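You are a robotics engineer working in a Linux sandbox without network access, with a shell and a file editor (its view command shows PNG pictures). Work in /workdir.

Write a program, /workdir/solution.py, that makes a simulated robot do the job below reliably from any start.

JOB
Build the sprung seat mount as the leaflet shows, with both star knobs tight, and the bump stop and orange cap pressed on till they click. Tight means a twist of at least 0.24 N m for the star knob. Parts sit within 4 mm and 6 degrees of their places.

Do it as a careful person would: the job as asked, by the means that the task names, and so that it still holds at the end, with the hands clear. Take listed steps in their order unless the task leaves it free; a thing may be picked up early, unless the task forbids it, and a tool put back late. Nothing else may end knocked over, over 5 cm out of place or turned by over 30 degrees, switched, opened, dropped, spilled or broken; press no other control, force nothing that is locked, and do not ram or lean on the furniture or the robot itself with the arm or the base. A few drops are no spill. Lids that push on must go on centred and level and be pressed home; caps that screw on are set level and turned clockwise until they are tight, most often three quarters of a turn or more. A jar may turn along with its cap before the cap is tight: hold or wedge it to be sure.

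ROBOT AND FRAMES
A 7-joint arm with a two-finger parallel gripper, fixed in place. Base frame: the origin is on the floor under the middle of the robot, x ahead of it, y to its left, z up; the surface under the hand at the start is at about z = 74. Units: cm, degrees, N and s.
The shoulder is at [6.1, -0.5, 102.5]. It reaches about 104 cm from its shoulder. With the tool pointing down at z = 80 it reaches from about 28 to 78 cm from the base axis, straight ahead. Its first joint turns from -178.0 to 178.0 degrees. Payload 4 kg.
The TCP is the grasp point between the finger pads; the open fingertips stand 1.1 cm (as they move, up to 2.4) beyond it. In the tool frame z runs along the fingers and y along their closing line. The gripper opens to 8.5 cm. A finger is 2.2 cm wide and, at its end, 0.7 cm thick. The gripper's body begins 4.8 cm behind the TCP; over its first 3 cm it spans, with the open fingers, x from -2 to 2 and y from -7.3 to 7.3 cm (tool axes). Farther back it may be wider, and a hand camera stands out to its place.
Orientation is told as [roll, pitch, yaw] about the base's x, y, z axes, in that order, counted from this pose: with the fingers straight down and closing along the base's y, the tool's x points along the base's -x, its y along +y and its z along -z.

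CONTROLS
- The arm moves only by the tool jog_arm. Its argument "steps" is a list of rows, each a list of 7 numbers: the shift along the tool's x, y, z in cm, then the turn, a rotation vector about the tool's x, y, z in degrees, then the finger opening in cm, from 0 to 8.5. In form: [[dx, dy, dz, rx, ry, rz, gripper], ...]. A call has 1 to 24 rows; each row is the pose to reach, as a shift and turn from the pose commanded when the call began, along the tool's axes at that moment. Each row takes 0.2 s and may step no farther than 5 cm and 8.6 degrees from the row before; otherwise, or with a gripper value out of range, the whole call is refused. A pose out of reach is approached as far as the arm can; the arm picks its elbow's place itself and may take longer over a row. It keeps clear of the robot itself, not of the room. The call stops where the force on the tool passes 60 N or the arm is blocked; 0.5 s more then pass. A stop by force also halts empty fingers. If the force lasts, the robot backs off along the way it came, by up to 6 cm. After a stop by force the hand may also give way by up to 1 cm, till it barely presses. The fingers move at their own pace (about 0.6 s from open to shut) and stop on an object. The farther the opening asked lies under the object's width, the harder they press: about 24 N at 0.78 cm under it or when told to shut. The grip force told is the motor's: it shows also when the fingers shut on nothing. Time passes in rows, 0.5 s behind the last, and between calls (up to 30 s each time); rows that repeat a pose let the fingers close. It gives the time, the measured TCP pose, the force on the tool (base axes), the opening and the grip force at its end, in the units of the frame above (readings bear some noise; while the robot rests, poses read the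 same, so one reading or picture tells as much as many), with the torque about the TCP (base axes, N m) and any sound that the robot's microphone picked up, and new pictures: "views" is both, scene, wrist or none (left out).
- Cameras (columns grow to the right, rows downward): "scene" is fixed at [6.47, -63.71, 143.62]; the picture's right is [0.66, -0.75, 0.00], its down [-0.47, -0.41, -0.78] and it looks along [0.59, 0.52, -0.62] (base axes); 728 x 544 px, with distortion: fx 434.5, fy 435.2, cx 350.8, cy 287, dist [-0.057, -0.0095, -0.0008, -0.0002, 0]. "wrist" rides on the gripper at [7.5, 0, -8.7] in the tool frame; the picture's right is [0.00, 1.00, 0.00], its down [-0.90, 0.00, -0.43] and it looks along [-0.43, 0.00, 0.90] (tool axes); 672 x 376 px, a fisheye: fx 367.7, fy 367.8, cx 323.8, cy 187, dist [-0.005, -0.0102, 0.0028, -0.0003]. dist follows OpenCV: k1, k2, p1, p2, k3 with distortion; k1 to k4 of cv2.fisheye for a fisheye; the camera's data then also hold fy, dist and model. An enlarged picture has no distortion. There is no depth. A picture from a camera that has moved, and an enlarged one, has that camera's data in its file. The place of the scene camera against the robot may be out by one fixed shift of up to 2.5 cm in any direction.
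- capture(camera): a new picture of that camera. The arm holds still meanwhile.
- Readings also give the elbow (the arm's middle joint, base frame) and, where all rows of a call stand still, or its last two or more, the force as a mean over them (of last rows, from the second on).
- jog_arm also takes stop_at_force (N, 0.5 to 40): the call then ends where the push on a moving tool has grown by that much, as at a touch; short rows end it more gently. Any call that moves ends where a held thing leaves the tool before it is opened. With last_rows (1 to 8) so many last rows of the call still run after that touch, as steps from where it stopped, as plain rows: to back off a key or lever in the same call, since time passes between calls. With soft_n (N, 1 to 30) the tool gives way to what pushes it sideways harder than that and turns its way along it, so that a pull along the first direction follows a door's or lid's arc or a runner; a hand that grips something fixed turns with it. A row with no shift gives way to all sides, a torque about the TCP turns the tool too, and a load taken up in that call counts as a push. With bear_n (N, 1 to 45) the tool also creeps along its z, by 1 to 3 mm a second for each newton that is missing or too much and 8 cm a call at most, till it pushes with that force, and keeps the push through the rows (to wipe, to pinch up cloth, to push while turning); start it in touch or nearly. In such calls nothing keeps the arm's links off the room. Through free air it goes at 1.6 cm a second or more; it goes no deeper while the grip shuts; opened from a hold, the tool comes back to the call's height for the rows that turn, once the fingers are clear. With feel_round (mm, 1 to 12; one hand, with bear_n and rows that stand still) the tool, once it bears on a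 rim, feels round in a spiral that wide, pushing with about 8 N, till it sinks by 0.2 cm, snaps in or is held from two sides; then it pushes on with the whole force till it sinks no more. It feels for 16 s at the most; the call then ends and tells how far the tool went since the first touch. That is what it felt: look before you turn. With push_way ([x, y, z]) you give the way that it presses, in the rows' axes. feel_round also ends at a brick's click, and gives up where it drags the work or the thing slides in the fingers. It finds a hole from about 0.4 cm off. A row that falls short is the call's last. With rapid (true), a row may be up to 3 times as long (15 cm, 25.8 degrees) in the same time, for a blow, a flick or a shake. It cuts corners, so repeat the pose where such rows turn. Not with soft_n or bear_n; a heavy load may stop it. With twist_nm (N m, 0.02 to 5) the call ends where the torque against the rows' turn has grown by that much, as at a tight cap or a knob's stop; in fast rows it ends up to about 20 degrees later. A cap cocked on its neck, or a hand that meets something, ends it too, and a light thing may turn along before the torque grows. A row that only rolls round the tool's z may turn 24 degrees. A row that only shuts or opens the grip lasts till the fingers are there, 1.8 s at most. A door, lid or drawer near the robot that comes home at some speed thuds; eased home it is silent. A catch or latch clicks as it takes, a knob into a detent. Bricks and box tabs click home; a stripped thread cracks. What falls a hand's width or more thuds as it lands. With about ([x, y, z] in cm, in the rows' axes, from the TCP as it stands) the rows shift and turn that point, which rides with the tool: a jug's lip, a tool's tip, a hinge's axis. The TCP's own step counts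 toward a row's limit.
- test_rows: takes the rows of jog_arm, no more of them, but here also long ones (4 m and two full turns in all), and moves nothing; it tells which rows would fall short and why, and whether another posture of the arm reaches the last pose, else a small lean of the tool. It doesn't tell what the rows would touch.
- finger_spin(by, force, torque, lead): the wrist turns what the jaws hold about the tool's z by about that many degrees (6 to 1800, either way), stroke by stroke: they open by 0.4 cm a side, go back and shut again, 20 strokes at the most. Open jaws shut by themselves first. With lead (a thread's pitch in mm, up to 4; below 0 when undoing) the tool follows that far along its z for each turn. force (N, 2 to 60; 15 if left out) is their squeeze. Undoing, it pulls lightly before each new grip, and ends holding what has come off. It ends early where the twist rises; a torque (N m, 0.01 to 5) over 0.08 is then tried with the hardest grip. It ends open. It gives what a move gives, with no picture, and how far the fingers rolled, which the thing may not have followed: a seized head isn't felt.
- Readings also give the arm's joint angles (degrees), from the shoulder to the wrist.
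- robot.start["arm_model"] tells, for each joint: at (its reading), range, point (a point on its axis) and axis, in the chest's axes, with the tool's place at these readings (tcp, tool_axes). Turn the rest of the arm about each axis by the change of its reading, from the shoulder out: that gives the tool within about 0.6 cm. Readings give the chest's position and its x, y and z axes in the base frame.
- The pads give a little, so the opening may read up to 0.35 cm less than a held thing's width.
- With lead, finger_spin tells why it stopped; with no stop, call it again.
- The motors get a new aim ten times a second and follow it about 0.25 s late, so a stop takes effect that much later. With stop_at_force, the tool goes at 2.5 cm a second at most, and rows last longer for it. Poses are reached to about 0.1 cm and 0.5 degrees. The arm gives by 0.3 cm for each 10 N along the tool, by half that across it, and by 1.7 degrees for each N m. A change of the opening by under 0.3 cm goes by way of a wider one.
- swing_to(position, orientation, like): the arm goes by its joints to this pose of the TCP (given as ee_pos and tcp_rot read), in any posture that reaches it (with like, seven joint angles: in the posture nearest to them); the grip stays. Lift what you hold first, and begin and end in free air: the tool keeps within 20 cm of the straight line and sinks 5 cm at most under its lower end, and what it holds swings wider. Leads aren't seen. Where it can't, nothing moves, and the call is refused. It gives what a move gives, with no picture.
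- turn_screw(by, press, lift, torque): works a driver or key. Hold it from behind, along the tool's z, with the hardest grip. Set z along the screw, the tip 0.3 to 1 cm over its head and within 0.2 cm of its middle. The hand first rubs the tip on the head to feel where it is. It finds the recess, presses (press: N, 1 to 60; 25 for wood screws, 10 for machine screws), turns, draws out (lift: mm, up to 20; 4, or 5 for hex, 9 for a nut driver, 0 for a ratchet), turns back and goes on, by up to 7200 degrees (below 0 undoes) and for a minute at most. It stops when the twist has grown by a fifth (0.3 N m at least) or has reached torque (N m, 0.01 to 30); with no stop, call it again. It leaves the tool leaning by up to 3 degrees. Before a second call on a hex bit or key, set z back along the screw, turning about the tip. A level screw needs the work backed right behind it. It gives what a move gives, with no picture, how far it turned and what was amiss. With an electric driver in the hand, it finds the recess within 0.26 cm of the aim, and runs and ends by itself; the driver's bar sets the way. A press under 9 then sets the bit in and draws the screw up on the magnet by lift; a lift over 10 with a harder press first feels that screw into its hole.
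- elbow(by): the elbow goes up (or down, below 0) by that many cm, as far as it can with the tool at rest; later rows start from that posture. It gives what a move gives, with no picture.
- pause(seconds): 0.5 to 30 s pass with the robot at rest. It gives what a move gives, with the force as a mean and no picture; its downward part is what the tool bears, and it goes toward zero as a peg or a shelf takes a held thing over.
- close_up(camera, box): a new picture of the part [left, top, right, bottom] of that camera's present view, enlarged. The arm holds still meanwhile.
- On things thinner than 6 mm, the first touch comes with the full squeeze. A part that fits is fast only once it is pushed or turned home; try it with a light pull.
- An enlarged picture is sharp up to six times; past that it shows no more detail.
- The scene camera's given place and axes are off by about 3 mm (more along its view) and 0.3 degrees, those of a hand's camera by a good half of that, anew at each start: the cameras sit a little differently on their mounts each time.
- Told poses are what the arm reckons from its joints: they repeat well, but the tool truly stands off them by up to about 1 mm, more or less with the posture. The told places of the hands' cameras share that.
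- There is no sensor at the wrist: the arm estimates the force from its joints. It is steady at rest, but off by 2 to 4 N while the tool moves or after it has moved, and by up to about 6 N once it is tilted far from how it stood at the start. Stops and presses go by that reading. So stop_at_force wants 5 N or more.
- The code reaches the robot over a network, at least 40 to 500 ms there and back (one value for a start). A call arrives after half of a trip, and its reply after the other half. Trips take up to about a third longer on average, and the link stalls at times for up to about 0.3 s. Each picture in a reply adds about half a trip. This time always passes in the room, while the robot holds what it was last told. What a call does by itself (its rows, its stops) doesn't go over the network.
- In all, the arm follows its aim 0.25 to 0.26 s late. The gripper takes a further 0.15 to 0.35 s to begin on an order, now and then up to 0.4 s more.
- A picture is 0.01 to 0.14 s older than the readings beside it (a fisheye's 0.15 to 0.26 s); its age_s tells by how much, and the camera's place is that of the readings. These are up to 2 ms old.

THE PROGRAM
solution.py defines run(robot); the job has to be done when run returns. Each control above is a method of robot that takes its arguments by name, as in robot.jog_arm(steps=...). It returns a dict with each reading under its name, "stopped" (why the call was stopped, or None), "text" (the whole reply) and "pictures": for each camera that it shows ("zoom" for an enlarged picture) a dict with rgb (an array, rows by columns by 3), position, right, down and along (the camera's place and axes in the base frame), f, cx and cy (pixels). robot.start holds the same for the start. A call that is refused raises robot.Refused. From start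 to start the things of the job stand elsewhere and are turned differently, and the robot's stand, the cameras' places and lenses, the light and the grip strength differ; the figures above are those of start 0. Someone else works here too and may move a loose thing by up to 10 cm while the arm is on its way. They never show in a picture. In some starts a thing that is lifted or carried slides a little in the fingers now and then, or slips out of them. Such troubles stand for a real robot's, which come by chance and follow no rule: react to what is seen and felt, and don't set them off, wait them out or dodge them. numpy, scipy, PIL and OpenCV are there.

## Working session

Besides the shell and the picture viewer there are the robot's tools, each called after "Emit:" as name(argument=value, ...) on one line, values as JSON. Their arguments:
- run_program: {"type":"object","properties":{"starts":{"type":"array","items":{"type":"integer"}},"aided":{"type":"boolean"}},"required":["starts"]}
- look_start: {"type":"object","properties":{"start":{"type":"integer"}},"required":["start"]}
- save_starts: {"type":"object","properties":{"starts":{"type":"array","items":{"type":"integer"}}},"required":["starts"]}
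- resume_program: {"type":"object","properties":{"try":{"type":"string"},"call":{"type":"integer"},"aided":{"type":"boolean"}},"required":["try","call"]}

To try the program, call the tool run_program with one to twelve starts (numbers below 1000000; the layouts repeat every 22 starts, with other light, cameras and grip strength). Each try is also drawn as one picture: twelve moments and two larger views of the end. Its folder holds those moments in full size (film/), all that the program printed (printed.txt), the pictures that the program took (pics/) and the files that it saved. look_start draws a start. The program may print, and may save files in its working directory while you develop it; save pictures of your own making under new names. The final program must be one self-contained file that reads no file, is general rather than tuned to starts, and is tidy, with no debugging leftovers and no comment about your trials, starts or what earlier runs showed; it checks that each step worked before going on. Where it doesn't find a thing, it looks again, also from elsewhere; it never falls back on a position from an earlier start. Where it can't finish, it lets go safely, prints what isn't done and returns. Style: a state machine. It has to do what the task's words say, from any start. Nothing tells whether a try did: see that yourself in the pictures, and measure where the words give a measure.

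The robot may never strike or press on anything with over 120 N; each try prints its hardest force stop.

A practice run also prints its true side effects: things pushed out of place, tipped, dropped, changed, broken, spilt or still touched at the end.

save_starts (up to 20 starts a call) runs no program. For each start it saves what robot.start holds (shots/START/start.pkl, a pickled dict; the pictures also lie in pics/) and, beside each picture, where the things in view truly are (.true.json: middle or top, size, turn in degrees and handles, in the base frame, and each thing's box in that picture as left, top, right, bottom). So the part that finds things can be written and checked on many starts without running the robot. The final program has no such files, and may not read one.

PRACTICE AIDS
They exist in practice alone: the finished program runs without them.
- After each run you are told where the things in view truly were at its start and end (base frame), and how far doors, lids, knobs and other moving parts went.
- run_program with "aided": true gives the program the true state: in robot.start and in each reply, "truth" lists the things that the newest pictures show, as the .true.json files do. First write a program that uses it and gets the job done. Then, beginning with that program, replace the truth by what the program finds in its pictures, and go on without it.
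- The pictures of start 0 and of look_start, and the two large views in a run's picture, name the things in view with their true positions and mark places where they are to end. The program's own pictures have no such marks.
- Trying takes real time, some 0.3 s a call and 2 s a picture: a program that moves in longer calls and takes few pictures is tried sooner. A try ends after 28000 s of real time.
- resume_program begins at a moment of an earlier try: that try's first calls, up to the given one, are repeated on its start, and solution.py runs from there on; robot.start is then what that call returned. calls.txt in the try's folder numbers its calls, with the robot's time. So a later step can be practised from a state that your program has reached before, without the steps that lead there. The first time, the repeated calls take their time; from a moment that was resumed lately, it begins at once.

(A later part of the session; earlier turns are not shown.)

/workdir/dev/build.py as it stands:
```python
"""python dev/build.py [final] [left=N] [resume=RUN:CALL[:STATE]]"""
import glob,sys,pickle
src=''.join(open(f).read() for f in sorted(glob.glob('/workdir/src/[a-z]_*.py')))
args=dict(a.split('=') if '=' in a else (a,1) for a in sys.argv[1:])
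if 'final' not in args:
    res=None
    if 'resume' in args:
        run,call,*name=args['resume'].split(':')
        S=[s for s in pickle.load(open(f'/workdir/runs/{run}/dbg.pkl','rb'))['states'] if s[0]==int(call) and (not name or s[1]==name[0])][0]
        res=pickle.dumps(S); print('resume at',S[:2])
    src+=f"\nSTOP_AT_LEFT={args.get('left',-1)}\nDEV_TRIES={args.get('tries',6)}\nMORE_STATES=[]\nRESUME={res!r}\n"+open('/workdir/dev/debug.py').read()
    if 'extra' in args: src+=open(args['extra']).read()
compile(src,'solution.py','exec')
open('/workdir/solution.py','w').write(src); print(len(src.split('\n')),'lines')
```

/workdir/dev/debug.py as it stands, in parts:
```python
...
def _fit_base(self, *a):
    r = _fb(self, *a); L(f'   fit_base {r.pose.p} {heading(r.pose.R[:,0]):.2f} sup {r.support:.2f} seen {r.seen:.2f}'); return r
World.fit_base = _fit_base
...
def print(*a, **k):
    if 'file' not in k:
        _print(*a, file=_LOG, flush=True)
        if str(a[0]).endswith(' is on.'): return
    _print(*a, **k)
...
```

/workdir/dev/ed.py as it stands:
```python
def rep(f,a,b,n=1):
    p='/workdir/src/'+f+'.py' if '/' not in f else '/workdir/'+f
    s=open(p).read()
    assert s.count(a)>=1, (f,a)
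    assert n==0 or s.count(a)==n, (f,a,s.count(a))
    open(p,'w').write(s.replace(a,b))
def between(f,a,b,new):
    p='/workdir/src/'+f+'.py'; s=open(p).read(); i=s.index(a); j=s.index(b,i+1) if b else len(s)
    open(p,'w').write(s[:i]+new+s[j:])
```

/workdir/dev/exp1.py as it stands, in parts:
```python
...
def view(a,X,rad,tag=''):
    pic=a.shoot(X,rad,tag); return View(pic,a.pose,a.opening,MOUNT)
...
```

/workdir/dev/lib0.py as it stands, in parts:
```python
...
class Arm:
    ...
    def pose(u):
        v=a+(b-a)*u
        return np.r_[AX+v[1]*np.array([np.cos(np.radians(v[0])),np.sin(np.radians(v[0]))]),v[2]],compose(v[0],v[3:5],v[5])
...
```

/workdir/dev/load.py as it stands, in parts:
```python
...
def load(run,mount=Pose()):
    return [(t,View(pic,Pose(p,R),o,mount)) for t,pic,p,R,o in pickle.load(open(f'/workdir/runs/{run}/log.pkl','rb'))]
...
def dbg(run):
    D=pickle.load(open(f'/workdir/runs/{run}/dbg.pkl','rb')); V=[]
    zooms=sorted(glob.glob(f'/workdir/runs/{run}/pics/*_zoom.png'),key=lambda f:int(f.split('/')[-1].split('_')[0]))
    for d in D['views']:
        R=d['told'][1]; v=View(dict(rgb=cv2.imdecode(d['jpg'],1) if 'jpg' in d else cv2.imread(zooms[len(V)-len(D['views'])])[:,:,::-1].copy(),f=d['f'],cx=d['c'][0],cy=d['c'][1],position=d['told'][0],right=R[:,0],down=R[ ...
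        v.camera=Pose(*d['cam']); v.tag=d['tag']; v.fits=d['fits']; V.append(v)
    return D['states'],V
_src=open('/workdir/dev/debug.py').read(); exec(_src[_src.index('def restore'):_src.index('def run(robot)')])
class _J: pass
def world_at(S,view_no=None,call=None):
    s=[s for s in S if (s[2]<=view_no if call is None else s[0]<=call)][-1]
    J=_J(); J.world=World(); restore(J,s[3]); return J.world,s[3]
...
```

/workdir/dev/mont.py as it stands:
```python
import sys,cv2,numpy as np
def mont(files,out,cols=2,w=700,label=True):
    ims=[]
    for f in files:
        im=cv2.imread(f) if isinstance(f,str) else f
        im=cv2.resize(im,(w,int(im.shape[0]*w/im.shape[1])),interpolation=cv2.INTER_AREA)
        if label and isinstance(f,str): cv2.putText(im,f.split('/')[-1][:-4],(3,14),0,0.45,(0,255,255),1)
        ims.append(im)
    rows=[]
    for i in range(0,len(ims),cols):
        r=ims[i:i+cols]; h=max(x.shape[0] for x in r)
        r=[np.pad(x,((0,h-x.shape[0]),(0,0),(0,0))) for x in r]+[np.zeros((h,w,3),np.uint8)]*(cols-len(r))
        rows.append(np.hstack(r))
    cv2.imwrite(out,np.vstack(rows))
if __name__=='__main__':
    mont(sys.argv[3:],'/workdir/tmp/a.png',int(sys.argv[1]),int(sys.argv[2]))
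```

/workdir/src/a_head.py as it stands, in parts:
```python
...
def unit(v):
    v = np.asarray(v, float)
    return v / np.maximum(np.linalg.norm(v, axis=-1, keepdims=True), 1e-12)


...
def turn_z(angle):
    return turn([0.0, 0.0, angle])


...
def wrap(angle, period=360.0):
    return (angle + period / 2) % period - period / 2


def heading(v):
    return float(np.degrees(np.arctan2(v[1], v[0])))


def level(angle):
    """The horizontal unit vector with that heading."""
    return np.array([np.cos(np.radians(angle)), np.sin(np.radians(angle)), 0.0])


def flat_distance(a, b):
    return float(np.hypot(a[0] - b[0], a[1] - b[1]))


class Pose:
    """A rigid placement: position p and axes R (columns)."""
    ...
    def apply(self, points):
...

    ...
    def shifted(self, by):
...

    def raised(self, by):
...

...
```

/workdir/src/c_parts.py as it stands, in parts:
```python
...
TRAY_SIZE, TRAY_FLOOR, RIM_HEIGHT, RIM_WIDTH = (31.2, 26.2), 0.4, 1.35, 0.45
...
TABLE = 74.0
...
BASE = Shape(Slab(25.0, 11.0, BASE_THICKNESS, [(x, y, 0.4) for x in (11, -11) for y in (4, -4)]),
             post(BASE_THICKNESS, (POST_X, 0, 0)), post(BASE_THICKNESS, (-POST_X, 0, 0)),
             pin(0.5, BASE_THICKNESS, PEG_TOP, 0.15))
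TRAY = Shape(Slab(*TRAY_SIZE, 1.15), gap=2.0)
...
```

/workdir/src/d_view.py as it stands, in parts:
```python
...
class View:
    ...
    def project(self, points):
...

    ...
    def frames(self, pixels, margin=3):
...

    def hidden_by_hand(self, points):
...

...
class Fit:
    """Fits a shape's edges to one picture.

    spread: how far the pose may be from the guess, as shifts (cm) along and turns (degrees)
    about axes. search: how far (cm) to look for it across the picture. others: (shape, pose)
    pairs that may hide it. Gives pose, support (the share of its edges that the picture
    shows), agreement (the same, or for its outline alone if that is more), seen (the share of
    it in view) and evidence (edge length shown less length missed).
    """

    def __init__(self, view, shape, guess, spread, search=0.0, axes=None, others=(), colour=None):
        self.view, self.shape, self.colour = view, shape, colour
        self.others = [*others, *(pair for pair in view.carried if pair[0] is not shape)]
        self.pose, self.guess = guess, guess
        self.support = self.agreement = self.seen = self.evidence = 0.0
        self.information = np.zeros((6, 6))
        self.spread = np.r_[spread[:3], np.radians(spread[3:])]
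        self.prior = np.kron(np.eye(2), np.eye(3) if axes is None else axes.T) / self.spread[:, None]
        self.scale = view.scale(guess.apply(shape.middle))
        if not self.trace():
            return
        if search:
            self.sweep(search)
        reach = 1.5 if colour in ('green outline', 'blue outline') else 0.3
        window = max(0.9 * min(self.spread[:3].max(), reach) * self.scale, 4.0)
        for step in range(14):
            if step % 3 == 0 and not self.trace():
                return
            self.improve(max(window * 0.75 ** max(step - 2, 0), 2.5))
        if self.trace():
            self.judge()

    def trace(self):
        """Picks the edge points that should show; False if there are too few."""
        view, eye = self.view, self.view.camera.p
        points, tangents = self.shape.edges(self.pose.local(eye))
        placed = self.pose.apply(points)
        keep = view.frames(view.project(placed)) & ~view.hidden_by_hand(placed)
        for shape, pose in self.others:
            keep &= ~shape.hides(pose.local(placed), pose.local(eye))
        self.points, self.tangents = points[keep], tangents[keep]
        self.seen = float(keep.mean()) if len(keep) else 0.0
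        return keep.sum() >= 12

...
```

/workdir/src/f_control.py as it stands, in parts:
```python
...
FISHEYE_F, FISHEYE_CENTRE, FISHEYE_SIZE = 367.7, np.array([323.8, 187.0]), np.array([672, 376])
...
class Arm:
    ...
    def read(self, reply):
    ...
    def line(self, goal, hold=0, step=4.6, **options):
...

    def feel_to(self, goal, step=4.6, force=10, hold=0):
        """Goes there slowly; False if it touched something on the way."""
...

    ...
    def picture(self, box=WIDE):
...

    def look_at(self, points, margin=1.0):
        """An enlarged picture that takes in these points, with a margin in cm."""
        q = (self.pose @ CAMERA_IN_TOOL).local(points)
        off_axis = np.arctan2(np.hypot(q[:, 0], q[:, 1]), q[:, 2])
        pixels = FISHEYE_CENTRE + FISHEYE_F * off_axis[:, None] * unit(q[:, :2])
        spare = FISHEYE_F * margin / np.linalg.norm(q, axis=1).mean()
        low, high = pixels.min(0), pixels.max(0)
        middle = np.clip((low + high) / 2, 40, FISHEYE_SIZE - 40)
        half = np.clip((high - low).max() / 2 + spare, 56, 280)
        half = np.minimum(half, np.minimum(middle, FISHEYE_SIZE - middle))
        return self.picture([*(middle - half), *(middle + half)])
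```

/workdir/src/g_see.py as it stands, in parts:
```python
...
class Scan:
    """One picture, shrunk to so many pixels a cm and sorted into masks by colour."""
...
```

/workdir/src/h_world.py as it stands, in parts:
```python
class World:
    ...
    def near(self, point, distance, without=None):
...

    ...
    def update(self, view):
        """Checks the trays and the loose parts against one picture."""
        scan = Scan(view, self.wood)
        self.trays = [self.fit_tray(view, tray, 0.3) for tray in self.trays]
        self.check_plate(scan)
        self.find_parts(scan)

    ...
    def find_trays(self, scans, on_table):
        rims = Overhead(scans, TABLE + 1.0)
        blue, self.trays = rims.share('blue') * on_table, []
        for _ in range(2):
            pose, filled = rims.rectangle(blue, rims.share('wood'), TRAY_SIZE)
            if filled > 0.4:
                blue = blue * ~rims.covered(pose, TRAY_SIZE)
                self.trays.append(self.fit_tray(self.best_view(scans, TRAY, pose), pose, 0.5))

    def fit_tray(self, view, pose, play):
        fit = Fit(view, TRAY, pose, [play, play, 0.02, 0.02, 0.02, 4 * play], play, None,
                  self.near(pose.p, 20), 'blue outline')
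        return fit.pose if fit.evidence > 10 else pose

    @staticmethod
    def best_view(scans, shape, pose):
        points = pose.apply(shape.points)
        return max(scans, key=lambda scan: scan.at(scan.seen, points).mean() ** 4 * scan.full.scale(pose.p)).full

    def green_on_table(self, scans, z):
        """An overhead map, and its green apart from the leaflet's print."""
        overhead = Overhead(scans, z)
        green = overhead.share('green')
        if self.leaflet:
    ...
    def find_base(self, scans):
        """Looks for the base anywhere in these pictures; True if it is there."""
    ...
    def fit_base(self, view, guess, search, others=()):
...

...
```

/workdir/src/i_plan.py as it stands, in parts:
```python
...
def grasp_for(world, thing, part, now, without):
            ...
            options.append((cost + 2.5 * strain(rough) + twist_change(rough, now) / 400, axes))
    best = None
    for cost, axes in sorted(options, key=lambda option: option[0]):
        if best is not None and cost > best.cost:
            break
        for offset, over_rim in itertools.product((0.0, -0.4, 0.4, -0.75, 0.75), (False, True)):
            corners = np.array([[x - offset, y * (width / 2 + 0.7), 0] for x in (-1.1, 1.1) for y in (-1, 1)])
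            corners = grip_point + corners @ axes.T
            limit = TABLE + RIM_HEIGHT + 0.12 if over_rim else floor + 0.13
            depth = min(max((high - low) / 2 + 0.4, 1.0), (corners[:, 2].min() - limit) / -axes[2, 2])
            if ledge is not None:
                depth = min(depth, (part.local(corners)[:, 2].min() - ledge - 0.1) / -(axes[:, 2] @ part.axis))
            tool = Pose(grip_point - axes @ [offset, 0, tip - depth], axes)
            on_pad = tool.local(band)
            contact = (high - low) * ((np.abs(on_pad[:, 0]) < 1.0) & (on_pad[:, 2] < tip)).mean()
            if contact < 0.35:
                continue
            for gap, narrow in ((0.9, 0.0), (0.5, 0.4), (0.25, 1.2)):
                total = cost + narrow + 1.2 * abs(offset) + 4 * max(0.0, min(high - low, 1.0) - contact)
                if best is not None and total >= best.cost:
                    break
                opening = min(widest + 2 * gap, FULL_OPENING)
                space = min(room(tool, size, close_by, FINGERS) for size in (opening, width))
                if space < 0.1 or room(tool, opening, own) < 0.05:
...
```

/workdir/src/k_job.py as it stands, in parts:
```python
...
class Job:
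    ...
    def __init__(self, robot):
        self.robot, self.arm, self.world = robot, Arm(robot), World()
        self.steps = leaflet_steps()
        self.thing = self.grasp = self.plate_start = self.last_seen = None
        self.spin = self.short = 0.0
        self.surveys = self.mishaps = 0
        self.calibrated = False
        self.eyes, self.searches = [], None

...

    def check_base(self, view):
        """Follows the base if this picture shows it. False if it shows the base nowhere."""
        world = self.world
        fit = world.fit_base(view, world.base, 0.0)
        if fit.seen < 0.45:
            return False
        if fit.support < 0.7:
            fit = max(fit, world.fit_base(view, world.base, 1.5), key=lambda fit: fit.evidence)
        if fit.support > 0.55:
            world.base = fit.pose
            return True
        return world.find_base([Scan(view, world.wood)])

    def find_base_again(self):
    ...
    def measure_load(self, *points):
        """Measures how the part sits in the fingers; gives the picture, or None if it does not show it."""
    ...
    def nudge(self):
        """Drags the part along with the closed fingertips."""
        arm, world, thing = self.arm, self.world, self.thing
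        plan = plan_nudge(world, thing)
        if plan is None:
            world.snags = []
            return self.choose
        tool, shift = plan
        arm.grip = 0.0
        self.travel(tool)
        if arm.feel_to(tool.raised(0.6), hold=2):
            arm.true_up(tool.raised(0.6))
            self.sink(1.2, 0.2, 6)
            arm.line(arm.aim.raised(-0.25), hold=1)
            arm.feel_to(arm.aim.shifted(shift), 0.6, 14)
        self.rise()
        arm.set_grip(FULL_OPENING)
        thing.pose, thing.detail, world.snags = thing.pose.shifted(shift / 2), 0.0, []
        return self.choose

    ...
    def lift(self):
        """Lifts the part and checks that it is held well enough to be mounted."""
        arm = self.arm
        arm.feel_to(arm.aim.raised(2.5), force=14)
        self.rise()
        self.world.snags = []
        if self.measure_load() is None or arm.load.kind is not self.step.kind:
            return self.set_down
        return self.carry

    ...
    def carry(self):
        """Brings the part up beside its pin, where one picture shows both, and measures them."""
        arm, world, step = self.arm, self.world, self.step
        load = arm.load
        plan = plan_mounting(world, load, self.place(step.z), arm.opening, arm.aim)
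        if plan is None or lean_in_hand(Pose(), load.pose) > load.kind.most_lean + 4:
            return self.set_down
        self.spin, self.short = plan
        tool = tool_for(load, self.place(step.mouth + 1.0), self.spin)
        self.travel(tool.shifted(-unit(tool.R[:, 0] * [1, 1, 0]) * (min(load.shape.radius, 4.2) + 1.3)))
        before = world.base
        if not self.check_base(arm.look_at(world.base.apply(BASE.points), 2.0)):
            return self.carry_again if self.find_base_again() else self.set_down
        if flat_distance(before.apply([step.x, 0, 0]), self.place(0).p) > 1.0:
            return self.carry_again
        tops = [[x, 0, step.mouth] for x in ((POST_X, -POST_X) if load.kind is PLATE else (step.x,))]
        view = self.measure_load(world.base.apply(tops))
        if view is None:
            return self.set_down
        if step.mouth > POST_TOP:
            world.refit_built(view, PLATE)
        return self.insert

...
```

View /workdir/tmp/a.png

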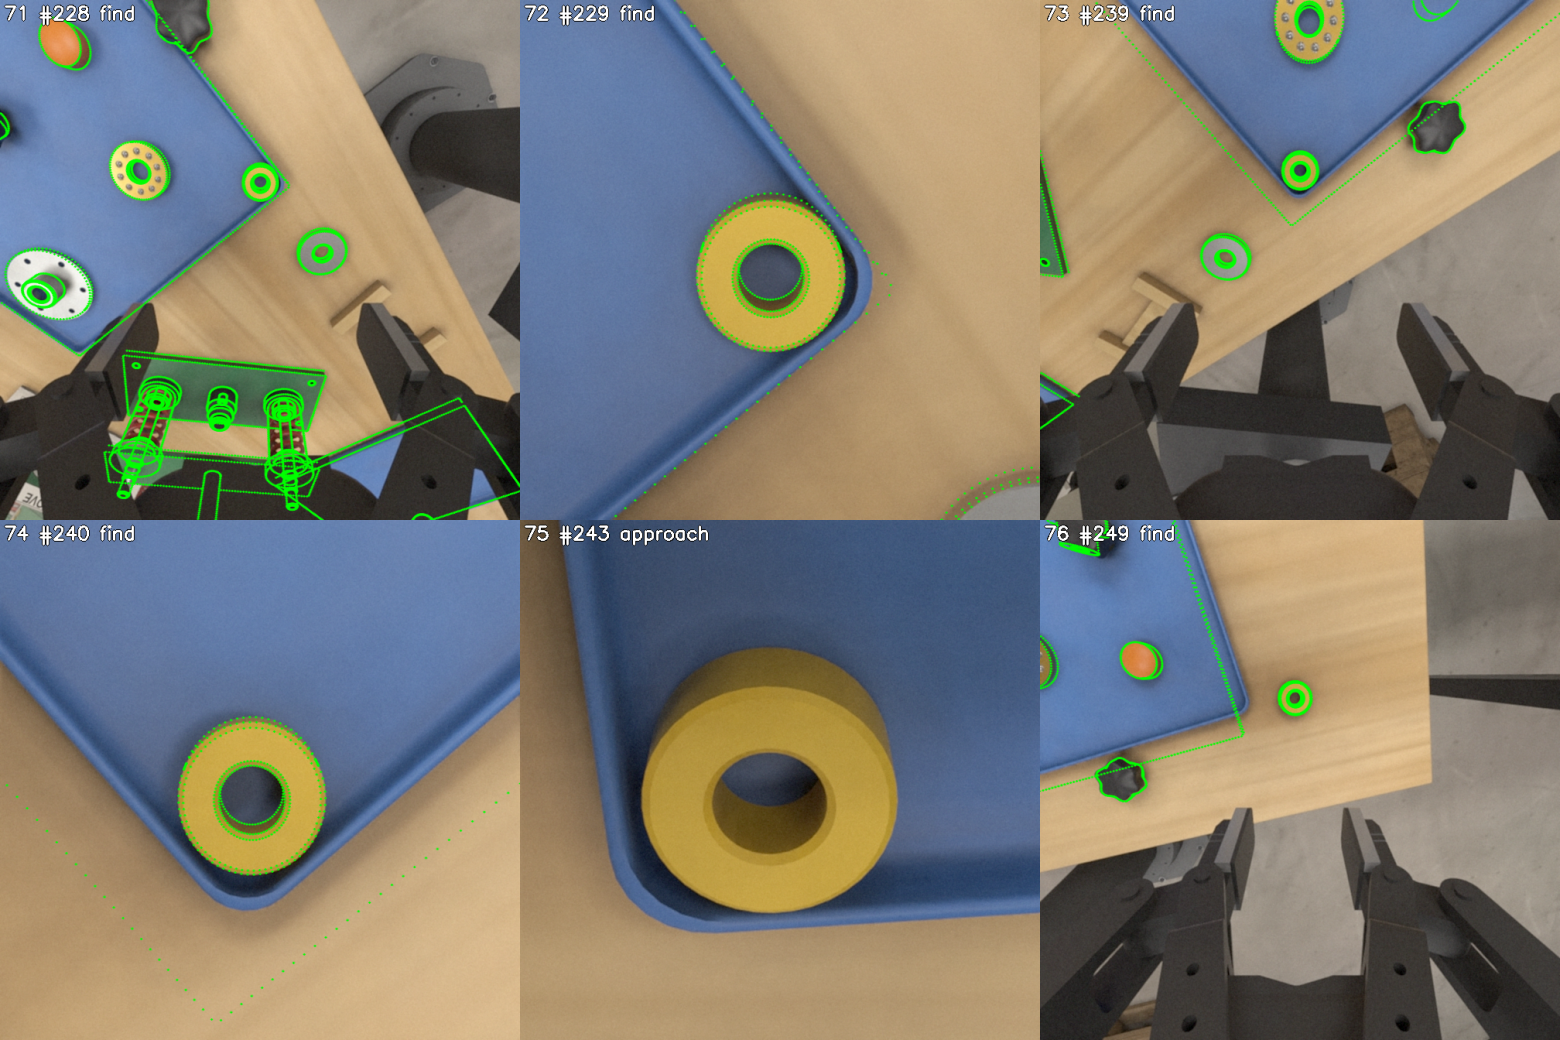

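```bash
cd /workdir; cat > tmp/e1.py <<'EOF'
exec(open('/workdir/dev/ed.py').read())
rep('d_view',"""        keep = view.frames(view.project(placed)) & ~view.hidden_by_hand(placed)
        for shape""","""        keep = view.frames(view.project(placed)) & ~view.hidden_by_hand(placed)
        self.framed = float(keep.mean()) if len(keep) else 0.0
        for shape""")
rep('d_view',"self.support = self.agreement = self.seen = self.evidence = 0.0","self.support = self.agreement = self.framed = self.seen = self.evidence = 0.0")
rep('d_view',"""    shows), agreement (the same, or for its outline alone if that is more), seen (the share of
    it in view) and evidence (edge length shown less length missed).""","""    shows), agreement (the same, or for its outline alone if that is more), framed (the share
    of it in the picture), seen (the same, less what the others hide) and evidence (edge length
    shown less length missed).""")
rep('f_control',"""        pixels = FISHEYE_CENTRE + FISHEYE_F * off_axis[:, None] * unit(q[:, :2])
""","""        pixels = np.clip(FISHEYE_CENTRE + FISHEYE_F * off_axis[:, None] * unit(q[:, :2]), 0, FISHEYE_SIZE)
""")
between('h_world',"    def fit_tray(","    @staticmethod\n    def best_view",'''    def fit_tray(self, view, pose, *plays):
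        """The tray near this pose. The wider plays are tried only while it fits badly."""
        best = None
        for play in plays:
            fit = Fit(view, TRAY, pose, [play, play, 0.02, 0.02, 0.02, min(4 * play, 8)], play, None,
                      self.near(pose.p, 20), 'blue outline')
            if best is None or fit.evidence > best.evidence + 20:
                best = fit
            if best.support > 0.45 or best.seen < 0.1:
                break
        return best.pose if best.evidence > 10 else pose

''')
rep('h_world',"self.fit_tray(view, tray, 0.3) for","self.fit_tray(view, tray, 0.3, 1.5, 4.0, 10.0) for")
rep('i_plan',"if contact < 0.35:","if contact < 0.18:")
rep('i_plan',"limit = TABLE + RIM_HEIGHT + 0.12 if over_rim","limit = TABLE + RIM_HEIGHT + 0.11 if over_rim")
rep('k_job','''    def check_base(self, view):
        """Follows the base if this picture shows it. False if it shows the base nowhere."""
        world = self.world
        fit = world.fit_base(view, world.base, 0.0)
        if fit.seen < 0.45:
            return False
''','''    def check_base(self, view, least=0.5):
        """Follows the base if at least this share of it is in the picture. True if it was found."""
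        world = self.world
        fit = world.fit_base(view, world.base, 0.0)
        if fit.framed < least:
            return False
''')
rep('k_job','''        if not self.check_base(arm.look_at(world.base.apply(BASE.points), 2.0)):
            return self.carry_again if self.find_base_again() else self.set_down
''','''        if not self.check_base(arm.look_at(world.base.apply(BASE.points), 2.0), 0.15) and not self.base_found:
            self.base_found = self.find_base_again()
            return self.carry_again if self.base_found else self.set_down
''')
rep('k_job',"""        self.world.snags = []
        if self.measure_load()""","""        self.world.snags, self.base_found = [], False
        if self.measure_load()""")
rep('k_job',"self.calibrated = False","self.calibrated = self.base_found = False")
rep('k_job',"self.check_base(arm.look_at(world.base.apply(BASE.points), 2.0))\n        fit, there","self.check_base(arm.look_at(world.base.apply(BASE.points), 2.0), 0.15)\n        fit, there")
rep('k_job',"arm.line(arm.aim.raised(-0.25), hold=1)\n            arm.feel_to(arm.aim.shifted(shift)","arm.line(arm.aim.raised(-0.18), hold=1)\n            arm.feel_to(arm.aim.shifted(shift)")
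rep('dev/debug.py',"sup {r.support:.2f} seen {r.seen:.2f}'); return r","sup {r.support:.2f} framed {r.framed:.2f} seen {r.seen:.2f} ev {r.evidence:.0f}'); return r")
EOF
python tmp/e1.py; cat > tmp/t1.py <<'EOF'
exec(open('/workdir/dev/load.py').read())
S,V=dbg('022_start1')
for n in (9,16,23,71,72,73,74,76):
    w,s=world_at(S,n)
    for tr in w.trays:
        out=[]
        for play in (0.3,1.5,4.0,10.0):
            f=Fit(V[n], TRAY, tr, [play, play, 0.02, 0.02, 0.02, min(4 * play, 8)], play, None, w.near(tr.p, 20), 'blue outline')
            out.append(f'{np.round((f.pose.p-tr.p)[:2],1)} {wrap(heading(f.pose.R[:,0])-heading(tr.R[:,0])):.1f} s{f.support:.2f} e{f.evidence:.0f}')
        if f.seen>0.02: print(n,f'seen {f.seen:.2f}',' | '.join(out))
# base displaced
rng=np.random.default_rng(0)
for run,n in (('022_start0',78),('022_start0',77),('022_start7',46),('022_start7',45)):
    S,V=dbg(run); w,s=world_at(S,n); true=w.base; res=[]
    for k in range(10):
        d=rng.uniform(2,10); w.base=Pose(true.p+d*level(rng.uniform(0,360)),true.R@turn_z(rng.uniform(-20,20)))
        f=w.fit_base(V[n],w.base,0.0); f2=w.fit_base(V[n],w.base,1.5); ok=w.find_base([Scan(V[n],w.wood)])
        res.append(f'{f.support:.2f}/{f2.support:.2f} {ok} {flat_distance(w.base.p,true.p):.1f}')
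    print(run,n,res)
EOF
python tmp/t1.py
```

```text
9 seen 0.47 [-0.1 -0.1] 0.1 s0.78 e118 | [-0.1 -0.1] 0.1 s0.78 e118 | [-0.1 -0.1] 0.1 s0.78 e118 | [-0.1 -0.1] 0.1 s0.78 e118
16 seen 0.88 [ 0.1 -0.1] -0.0 s0.94 e316 | [ 0.1 -0.1] -0.0 s0.94 e318 | [ 0.1 -0.1] -0.0 s0.94 e316 | [ 0.1 -0.1] -0.0 s0.94 e318
23 seen 0.55 [-0.1  0.1] 0.0 s0.90 e179 | [-0.1  0.1] 0.0 s0.90 e179 | [-0.1  0.1] 0.0 s0.90 e179 | [-0.1  0.1] 0.0 s0.90 e179
71 seen 0.39 [-0.2  0.2] -0.3 s0.48 e26 | [-0.4  0.5] -0.1 s0.78 e105 | [-0.4  0.5] -0.1 s0.78 e105 | [-0.4  0.5] -0.1 s0.78 e105
72 seen 0.16 [ 0. -0.] -0.5 s0.34 e6 | [-0.5  0.6] 0.0 s0.62 e36 | [-0.5  0.6] 0.0 s0.62 e36 | [-0.5  0.6] 0.0 s0.62 e36
73 seen 0.32 [0. 0.] 0.0 s0.00 e-71 | [2.1 0.3] 1.5 s0.95 e113 | [2.1 0.3] 1.5 s0.95 e112 | [2.1 0.3] 1.5 s0.95 e113
74 seen 0.10 [0. 0.] 0.0 s0.00 e-23 | [2.1 0.3] 1.5 s0.90 e33 | [2.1 0.3] 1.5 s0.90 e33 | [2.1 0.3] 1.5 s0.90 e33
76 seen 0.34 [ 0.1 -0.1] 0.4 s0.02 e-74 | [2.  0.5] 1.5 s0.77 e108 | [2.  0.5] 1.5 s0.78 e110 | [2.  0.5] 1.5 s0.78 e112
022_start0 78 ['0.11/0.14 True 0.0', '0.09/0.18 True 0.0', '0.15/0.30 True 0.0', '0.08/0.10 True 0.0', '0.10/0.16 True 0.0', '0.09/0.11 True 0.0', '0.20/0.22 True 0.0', '0.09/0.10 True 0.0', '0.13/0.15 True 0.0', '0.10/0.17 True 0.0']
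022_start0 77 ['0.10/0.17 True 0.0', '0.10/0.10 True 0.0', '0.13/0.10 True 0.0', '0.13/0.12 True 0.0', '0.14/0.15 True 0.0', '0.14/0.15 True 0.0', '0.09/0.15 True 0.0', '0.11/0.11 True 0.0', '0.13/0.15 True 0.0', '0.06/0.16 True 0.0']
022_start7 46 ['0.14/0.22 True 0.1', '0.11/0.18 True 0.1', '0.21/0.23 True 0.1', '0.22/0.38 True 0.1', '0.17/0.22 True 0.1', '0.18/0.20 True 0.1', '0.12/0.18 True 0.1', '0.16/0.14 True 0.1', '0.17/0.15 True 0.1', '0.11/0.11 True 0.1']
022_start7 45 ['0.09/0.14 False 9.4', '0.18/0.29 False 8.9', '0.19/0.21 False 3.2', '0.15/0.16 False 8.6', '0.03/0.15 False 8.4', '0.18/0.34 False 6.3', '0.20/0.24 False 2.3', '0.12/0.15 False 2.2', '0.32/0.38 False 8.1', '0.24/0.16 False 2.5']
```

```bash
cd /workdir; cat > tmp/e1.py <<'EOF'
exec(open('/workdir/dev/ed.py').read())
between('h_world',"    def fit_tray(","    @staticmethod\n    def best_view",'''    def fit_tray(self, view, pose):
        """The tray near this pose, or farther off if it is not there."""
        best = None
        for play in (1.5, 10.0):
            fit = Fit(view, TRAY, pose, [play, play, 0.02, 0.02, 0.02, 6], play, None,
                      self.near(pose.p, 20), 'blue outline')
            if best is None or fit.evidence > max(best.evidence, 0) + 40:
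                best = fit
            if best.support > 0.5 or best.seen < 0.15:
                break
        return best.pose if best.support > 0.5 and best.evidence > 20 else pose

''')
rep('h_world',"self.fit_tray(view, tray, 0.3, 1.5, 4.0, 10.0) for","self.fit_tray(view, tray) for")
rep('h_world',"TRAY, pose), pose, 0.5))","TRAY, pose), pose))")
EOF
python tmp/e1.py; python dev/build.py
```

```text
2356 lines
```

Emit:
run_program(starts=[0,1,2,3,7,15])

```text
start 0: the program ran to its end; ended at 1091 s after 454 calls; force stops 0; side effects: none; picture: runs/023_start0/film.png
truly, at the start (base frame, cm): mount base middle [49.2, -4.4, 80.1], turned 88.0 degrees; spring seat middle [39.1, 20.9, 75.3], turned -47.0 degrees; coil spring middle [65.3, 12.8, 77.5], turned 106.0 degrees; guide bush middle [53.2, 15.7, 75.3], turned -72.0 degrees; rebound buffer middle [36.1, -24.0, 75.1], turned 29.0 degrees; spring seat middle [32.9, 30.7, 75.3], turned 76.0 degrees; coil spring middle [52.8, 26.2, 77.9], turned 88.0 degrees; guide bush middle [56.5, 43.6, 74.9], turned -40.0 degrees; rebound buffer middle [67.3, -26.0, 74.7], turned 176.0 degrees; bridge plate middle [31.1, 0.1, 77.8], turned 91.0 degrees; bearing race middle [49.1, -44.1, 74.8], turned -155.0 degrees; ball cage middle [28.1, -18.0, 74.4], turned -173.0 degrees; seat flange middle [53.8, -32.5, 75.4], turned 170.0 degrees; star knob middle [42.0, -29.9, 75.8], turned -133.0 degrees; star knob middle [42.1, -52.6, 75.4], turned 138.0 degrees; bump stop middle [62.2, 3.2, 76.0], turned 147.0 degrees
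truly, at the end (base frame, cm): mount base middle [49.1, -4.4, 80.1], turned 88.0 degrees; spring seat middle [49.4, 3.6, 75.7], turned -68.0 degrees; coil spring middle [48.8, -12.3, 79.1], turned 73.0 degrees; rebound buffer middle [49.3, 3.6, 84.6], turned 77.0 degrees; spring seat middle [48.9, -12.3, 75.7], turned 4.0 degrees; coil spring middle [49.3, 3.5, 79.1], turned 65.0 degrees; guide bush middle [48.8, -12.4, 82.5], turned -93.0 degrees; rebound buffer middle [48.8, -12.4, 84.7], turned -178.0 degrees; bridge plate middle [49.0, -4.4, 86.0], turned 88.0 degrees; seat flange middle [49.1, -4.4, 86.7], turned -150.0 degrees; star knob middle [49.4, 3.6, 86.7], turned 66.0 degrees; star knob middle [48.8, -12.4, 86.8], turned 65.0 degrees; bump stop middle [49.1, -4.4, 76.8], turned 164.0 degrees; pivot cap middle [49.0, -4.4, 88.6], turned 36.0 degrees; plate rest middle [33.6, -7.0, 74.7], turned -72.0 degrees; leaflet middle [82.7, -9.4, 87.3], turned -83.0 degrees
#302 STOP it turns too hard, or the strokes slip, at about 0.37 N m
The seat mount is built.
calls 454 pics 132 t 1091 real 1764 cpu 56 MB 335

start 1: the program ran to its end; ended at 1151 s after 451 calls; force stops 0; side effects: none; picture: runs/023_start1/film.png
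truly, at the start (base frame, cm): mount base middle [52.0, 34.6, 80.1], turned 0.0 degrees; spring seat middle [23.9, 40.3, 75.3], turned 133.0 degrees; coil spring middle [25.5, 65.2, 77.9], turned 35.0 degrees; guide bush middle [17.7, 56.7, 75.3], turned 180.0 degrees; rebound buffer middle [51.1, 6.5, 75.1], turned 137.0 degrees; spring seat middle [5.6, 49.9, 75.3], turned -29.0 degrees; coil spring middle [30.5, 37.1, 77.5], turned -131.0 degrees; guide bush middle [10.5, 36.5, 74.9], turned 88.0 degrees; rebound buffer middle [73.4, -13.4, 74.7], turned -81.0 degrees; bridge plate middle [27.7, 18.3, 77.4], turned 142.0 degrees; bearing race middle [43.9, 12.7, 74.4], turned 117.0 degrees; ball cage middle [61.5, 7.2, 74.8], turned -86.0 degrees; seat flange middle [71.3, 20.4, 75.4], turned -178.0 degrees; star knob middle [57.9, -3.7, 75.5], turned 161.0 degrees; star knob middle [73.1, 5.0, 75.8], turned 46.0 degrees; bump stop middle [27.3, 46.4, 76.4], turned -169.0 degrees
truly, at the end (base frame, cm): mount base middle [52.6, 33.8, 80.1], turned -5.0 degrees; spring seat middle [44.6, 34.5, 75.7], turned 110.0 degrees; coil spring middle [60.5, 33.3, 79.1], turned -8.0 degrees; rebound buffer middle [44.7, 34.4, 84.7], turned 168.0 degrees; spring seat middle [60.6, 33.2, 75.7], turned -94.0 degrees; coil spring middle [44.6, 34.5, 79.1], turned -152.0 degrees; guide bush middle [44.7, 34.5, 82.5], turned 39.0 degrees; rebound buffer middle [60.6, 33.2, 84.6], turned -41.0 degrees; bridge plate middle [52.7, 33.8, 86.0], turned -4.0 degrees; seat flange middle [52.8, 33.8, 86.7], turned -159.0 degrees; star knob middle [44.6, 34.4, 86.8], turned -10.0 degrees; star knob middle [60.6, 33.2, 86.7], turned -161.0 degrees; bump stop middle [52.6, 33.8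, 76.8], turned 153.0 degrees; pivot cap middle [52.7, 33.8, 88.6], turned 39.0 degrees; leaflet middle [67.1, 57.1, 87.3], turned -37.0 degrees; plate rest middle [34.0, 21.1, 74.7], turned -31.0 degrees
#299 search star knob
#336 STOP it turns too hard, or the strokes slip, at about 0.44 N m
The seat mount is built.
calls 451 pics 129 t 1151 real 1772 cpu 60 MB 388

start 2: the program ran to its end; ended at 1102 s after 471 calls; force stops 0; side effects: none; picture: runs/023_start2/film.png
truly, at the start (base frame, cm): mount base middle [48.3, 31.3, 80.1], turned 133.0 degrees; spring seat middle [11.2, 47.0, 75.3], turned 60.0 degrees; coil spring middle [26.1, 62.3, 77.9], turned -34.0 degrees; guide bush middle [39.8, 65.3, 74.9], turned -161.0 degrees; rebound buffer middle [79.1, -3.7, 74.7], turned -62.0 degrees; spring seat middle [19.1, 37.1, 75.3], turned 68.0 degrees; coil spring middle [47.0, 46.7, 77.5], turned 59.0 degrees; guide bush middle [24.3, 53.6, 75.3], turned -124.0 degrees; rebound buffer middle [83.6, 10.5, 75.1], turned -176.0 degrees; bridge plate middle [34.9, 28.1, 78.0], turned 138.0 degrees; bearing race middle [43.5, 1.4, 74.4], turned -109.0 degrees; ball cage middle [62.8, 2.0, 74.8], turned 3.0 degrees; seat flange middle [69.8, 12.3, 75.4], turned -137.0 degrees; star knob middle [58.5, 8.6, 75.8], turned 111.0 degrees; star knob middle [88.0, -1.1, 75.4], turned 115.0 degrees; bump stop middle [34.3, 51.8, 76.4], turned 114.0 degrees
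truly, at the end (base frame, cm): mount base middle [48.5, 31.2, 80.1], turned 134.0 degrees; spring seat middle [54.0, 25.5, 75.7], turned 9.0 degrees; coil spring middle [54.0, 25.3, 79.1], turned -77.0 degrees; rebound buffer middle [42.9, 36.9, 84.6], turned -17.0 degrees; spring seat middle [42.9, 36.9, 75.7], turned 37.0 degrees; coil spring middle [43.0, 36.9, 79.1], turned 67.0 degrees; guide bush middle [43.0, 36.9, 82.5], turned -152.0 degrees; rebound buffer middle [54.0, 25.4, 84.7], turned -130.0 degrees; bridge plate middle [48.5, 31.2, 86.0], turned 134.0 degrees; seat flange middle [48.6, 31.2, 86.7], turned -115.0 degrees; star knob middle [42.9, 36.9, 86.7], turned -141.0 degrees; star knob middle [54.0, 25.4, 86.8], turned -70.0 degrees; bump stop middle [48.5, 31.2, 76.8], turned 89.0 degrees; pivot cap middle [48.5, 31.2, 88.6], turned 78.0 degrees; plate rest middle [38.9, 17.7, 74.7], turned -45.0 degrees; leaflet middle [70.1, 50.1, 87.3], turned -48.0 degrees
#301 STOP it turns too hard, or the strokes slip, at about 0.45 N m
#328 set_down star knob
The seat mount is built.
calls 471 pics 136 t 1102 real 1817 cpu 87 MB 375

start 3: the program ran to its end; ended at 1143 s after 489 calls; force stops 0; side effects: none; picture: runs/023_start3/film.png
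truly, at the start (base frame, cm): mount base middle [56.0, 24.8, 80.1], turned -39.0 degrees; spring seat middle [56.6, 42.4, 74.9], turned 138.0 degrees; coil spring middle [40.8, 46.2, 77.9], turned 89.0 degrees; guide bush middle [36.4, 38.6, 75.3], turned -147.0 degrees; rebound buffer middle [82.7, -2.3, 75.1], turned 70.0 degrees; spring seat middle [27.4, 42.8, 75.3], turned -177.0 degrees; coil spring middle [31.8, 22.0, 77.5], turned 125.0 degrees; guide bush middle [37.6, 59.7, 75.3], turned -99.0 degrees; rebound buffer middle [88.8, -8.0, 74.7], turned -53.0 degrees; bridge plate middle [44.7, 19.7, 78.0], turned 138.0 degrees; bearing race middle [54.7, 9.4, 74.4], turned 1.0 degrees; ball cage middle [74.1, -1.5, 74.8], turned -94.0 degrees; seat flange middle [77.4, 15.6, 75.4], turned -161.0 degrees; star knob middle [68.9, 7.0, 75.8], turned -64.0 degrees; star knob middle [78.3, -7.4, 75.8], turned 102.0 degrees; bump stop middle [64.9, 39.5, 76.0], turned -131.0 degrees
truly, at the end (base frame, cm): mount base middle [56.0, 24.8, 80.1], turned -39.0 degrees; spring seat middle [62.2, 19.8, 75.7], turned 128.0 degrees; coil spring middle [62.2, 19.8, 79.1], turned 52.0 degrees; rebound buffer middle [49.7, 29.8, 84.6], turned 135.0 degrees; spring seat middle [49.7, 29.8, 75.7], turned 144.0 degrees; coil spring middle [49.8, 29.9, 79.1], turned 118.0 degrees; rebound buffer middle [62.3, 19.8, 84.7], turned -30.0 degrees; bridge plate middle [56.0, 24.8, 86.0], turned 142.0 degrees; seat flange middle [56.0, 24.8, 86.7], turned -151.0 degrees; star knob middle [62.2, 19.8, 86.8], turned -178.0 degrees; star knob middle [49.8, 29.8, 86.7], turned -121.0 degrees; pivot cap middle [56.0, 24.8, 88.6], turned -38.0 degrees; plate rest middle [46.0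, 17.7, 74.7], turned -45.0 degrees; kitting tray middle [74.6, 3.9, 74.7], turned -45.0 degrees; leaflet middle [75.8, 55.2, 87.3], turned -47.0 degrees
#301 STOP it turns too hard, or the strokes slip, at about 0.57 N m
#407 make_room seat flange
#407 nudge seat flange
#417 make_room seat flange
#417 nudge seat flange
#427 make_room seat flange
#427 nudge seat flange
The seat mount is built.
calls 489 pics 142 t 1143 real 1874 cpu 96 MB 347

start 7: the program ran to its end; ended at 1094 s after 448 calls; force stops 0; side effects: none; picture: runs/023_start7/film.png
truly, at the start (base frame, cm): mount base middle [57.2, 33.9, 80.1], turned -42.0 degrees; spring seat middle [31.2, 39.3, 75.3], turned -42.0 degrees; coil spring middle [59.9, 69.9, 77.5], turned 91.0 degrees; guide bush middle [36.4, 58.7, 75.3], turned 25.0 degrees; rebound buffer middle [95.2, 4.8, 74.7], turned -162.0 degrees; spring seat middle [33.7, 49.5, 75.3], turned 0.0 degrees; coil spring middle [14.9, 58.6, 77.5], turned -31.0 degrees; guide bush middle [48.2, 53.9, 75.3], turned -70.0 degrees; rebound buffer middle [68.2, 37.2, 74.7], turned -105.0 degrees; bridge plate middle [44.2, 23.5, 78.0], turned -43.0 degrees; bearing race middle [64.9, 15.4, 74.8], turned -46.0 degrees; ball cage middle [68.2, 2.1, 74.8], turned 37.0 degrees; seat flange middle [81.0, 18.9, 75.4], turned 92.0 degrees; star knob middle [55.5, 14.2, 75.4], turned 54.0 degrees; star knob middle [62.9, -2.7, 75.4], turned 26.0 degrees; bump stop middle [61.3, 43.7, 76.0], turned -34.0 degrees
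truly, at the end (base frame, cm): mount base middle [57.2, 33.9, 80.1], turned -42.0 degrees; spring seat middle [51.2, 39.3, 75.7], turned -56.0 degrees; coil spring middle [63.1, 28.8, 79.1], turned 11.0 degrees; guide bush middle [51.3, 39.3, 82.5], turned 1.0 degrees; rebound buffer middle [63.1, 28.5, 84.6], turned 154.0 degrees; spring seat middle [63.1, 28.6, 75.7], turned -30.0 degrees; coil spring middle [51.2, 39.4, 79.1], turned -69.0 degrees; rebound buffer middle [51.3, 39.4, 84.7], turned -94.0 degrees; bridge plate middle [57.3, 33.9, 86.0], turned -42.0 degrees; seat flange middle [57.3, 34.0, 86.7], turned 137.0 degrees; star knob middle [63.1, 28.6, 86.7], turned -158.0 degrees; star knob middle [51.3, 39.3, 86.8], turned -177.0 degrees; bump stop middle [57.2, 33.9, 76.8], turned -88.0 degrees; pivot cap middle [57.3, 33.9, 88.6], turned -137.0 degrees; leaflet middle [77.9, 48.7, 87.3], turned -46.0 degrees; plate rest middle [44.2, 23.5, 74.7], turned -43.0 degrees
The seat mount is built.
calls 448 pics 129 t 1094 real 1810 cpu 97 MB 385

start 15: the program ran to its end; ended at 1081 s after 467 calls; force stops 0; side effects: none; picture: runs/023_start15/film.png
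truly, at the start (base frame, cm): mount base middle [54.1, -4.6, 80.1], turned 178.0 degrees; spring seat middle [52.8, 32.3, 75.3], turned -171.0 degrees; coil spring middle [65.1, 21.2, 77.5], turned -84.0 degrees; guide bush middle [29.8, 14.9, 75.3], turned -165.0 degrees; rebound buffer middle [36.6, -45.9, 75.1], turned -159.0 degrees; spring seat middle [44.0, 24.1, 75.3], turned 91.0 degrees; coil spring middle [49.2, 6.0, 77.5], turned 14.0 degrees; guide bush middle [43.3, 39.8, 74.9], turned -72.0 degrees; rebound buffer middle [25.8, -27.8, 74.7], turned -130.0 degrees; bridge plate middle [31.9, -8.4, 77.7], turned -98.0 degrees; bearing race middle [55.0, -27.2, 74.8], turned -73.0 degrees; ball cage middle [33.9, -11.0, 74.5], turned -162.0 degrees; seat flange middle [53.6, -40.9, 75.4], turned 97.0 degrees; star knob middle [48.3, -16.5, 75.4], turned -157.0 degrees; star knob middle [58.8, -54.8, 75.4], turned -106.0 degrees; bump stop middle [36.1, 12.7, 76.4], turned -86.0 degrees
truly, at the end (base frame, cm): mount base middle [53.6, -4.9, 80.1], turned 177.0 degrees; spring seat middle [61.7, -5.2, 75.7], turned 146.0 degrees; coil spring middle [61.6, -5.3, 79.1], turned -109.0 degrees; guide bush middle [45.7, -4.6, 82.5], turned 152.0 degrees; rebound buffer middle [61.7, -5.3, 84.6], turned -106.0 degrees; spring seat middle [45.6, -4.5, 75.7], turned 47.0 degrees; coil spring middle [45.6, -4.6, 79.1], turned -1.0 degrees; guide bush middle [61.7, -5.3, 82.5], turned -122.0 degrees; rebound buffer middle [45.7, -4.5, 84.7], turned -85.0 degrees; bridge plate middle [53.7, -4.9, 86.0], turned -2.0 degrees; seat flange middle [53.7, -4.9, 86.7], turned 134.0 degrees; star knob middle [45.7, -4.5, 86.8], turned 89.0 degrees; star knob middle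 [61.6, -5.3, 86.7], turned 50.0 degrees; bump stop middle [53.6, -4.9, 76.8], turned -122.0 degrees; pivot cap middle [53.8, -4.9, 88.6], turned 96.0 degrees; plate rest middle [34.1, 2.5, 74.7], turned -83.0 degrees
#314 set_down star knob
#353 STOP it turns too hard, or the strokes slip, at about 0.41 N m
The seat mount is built.
calls 467 pics 132 t 1080 real 1699 cpu 56 MB 319
```

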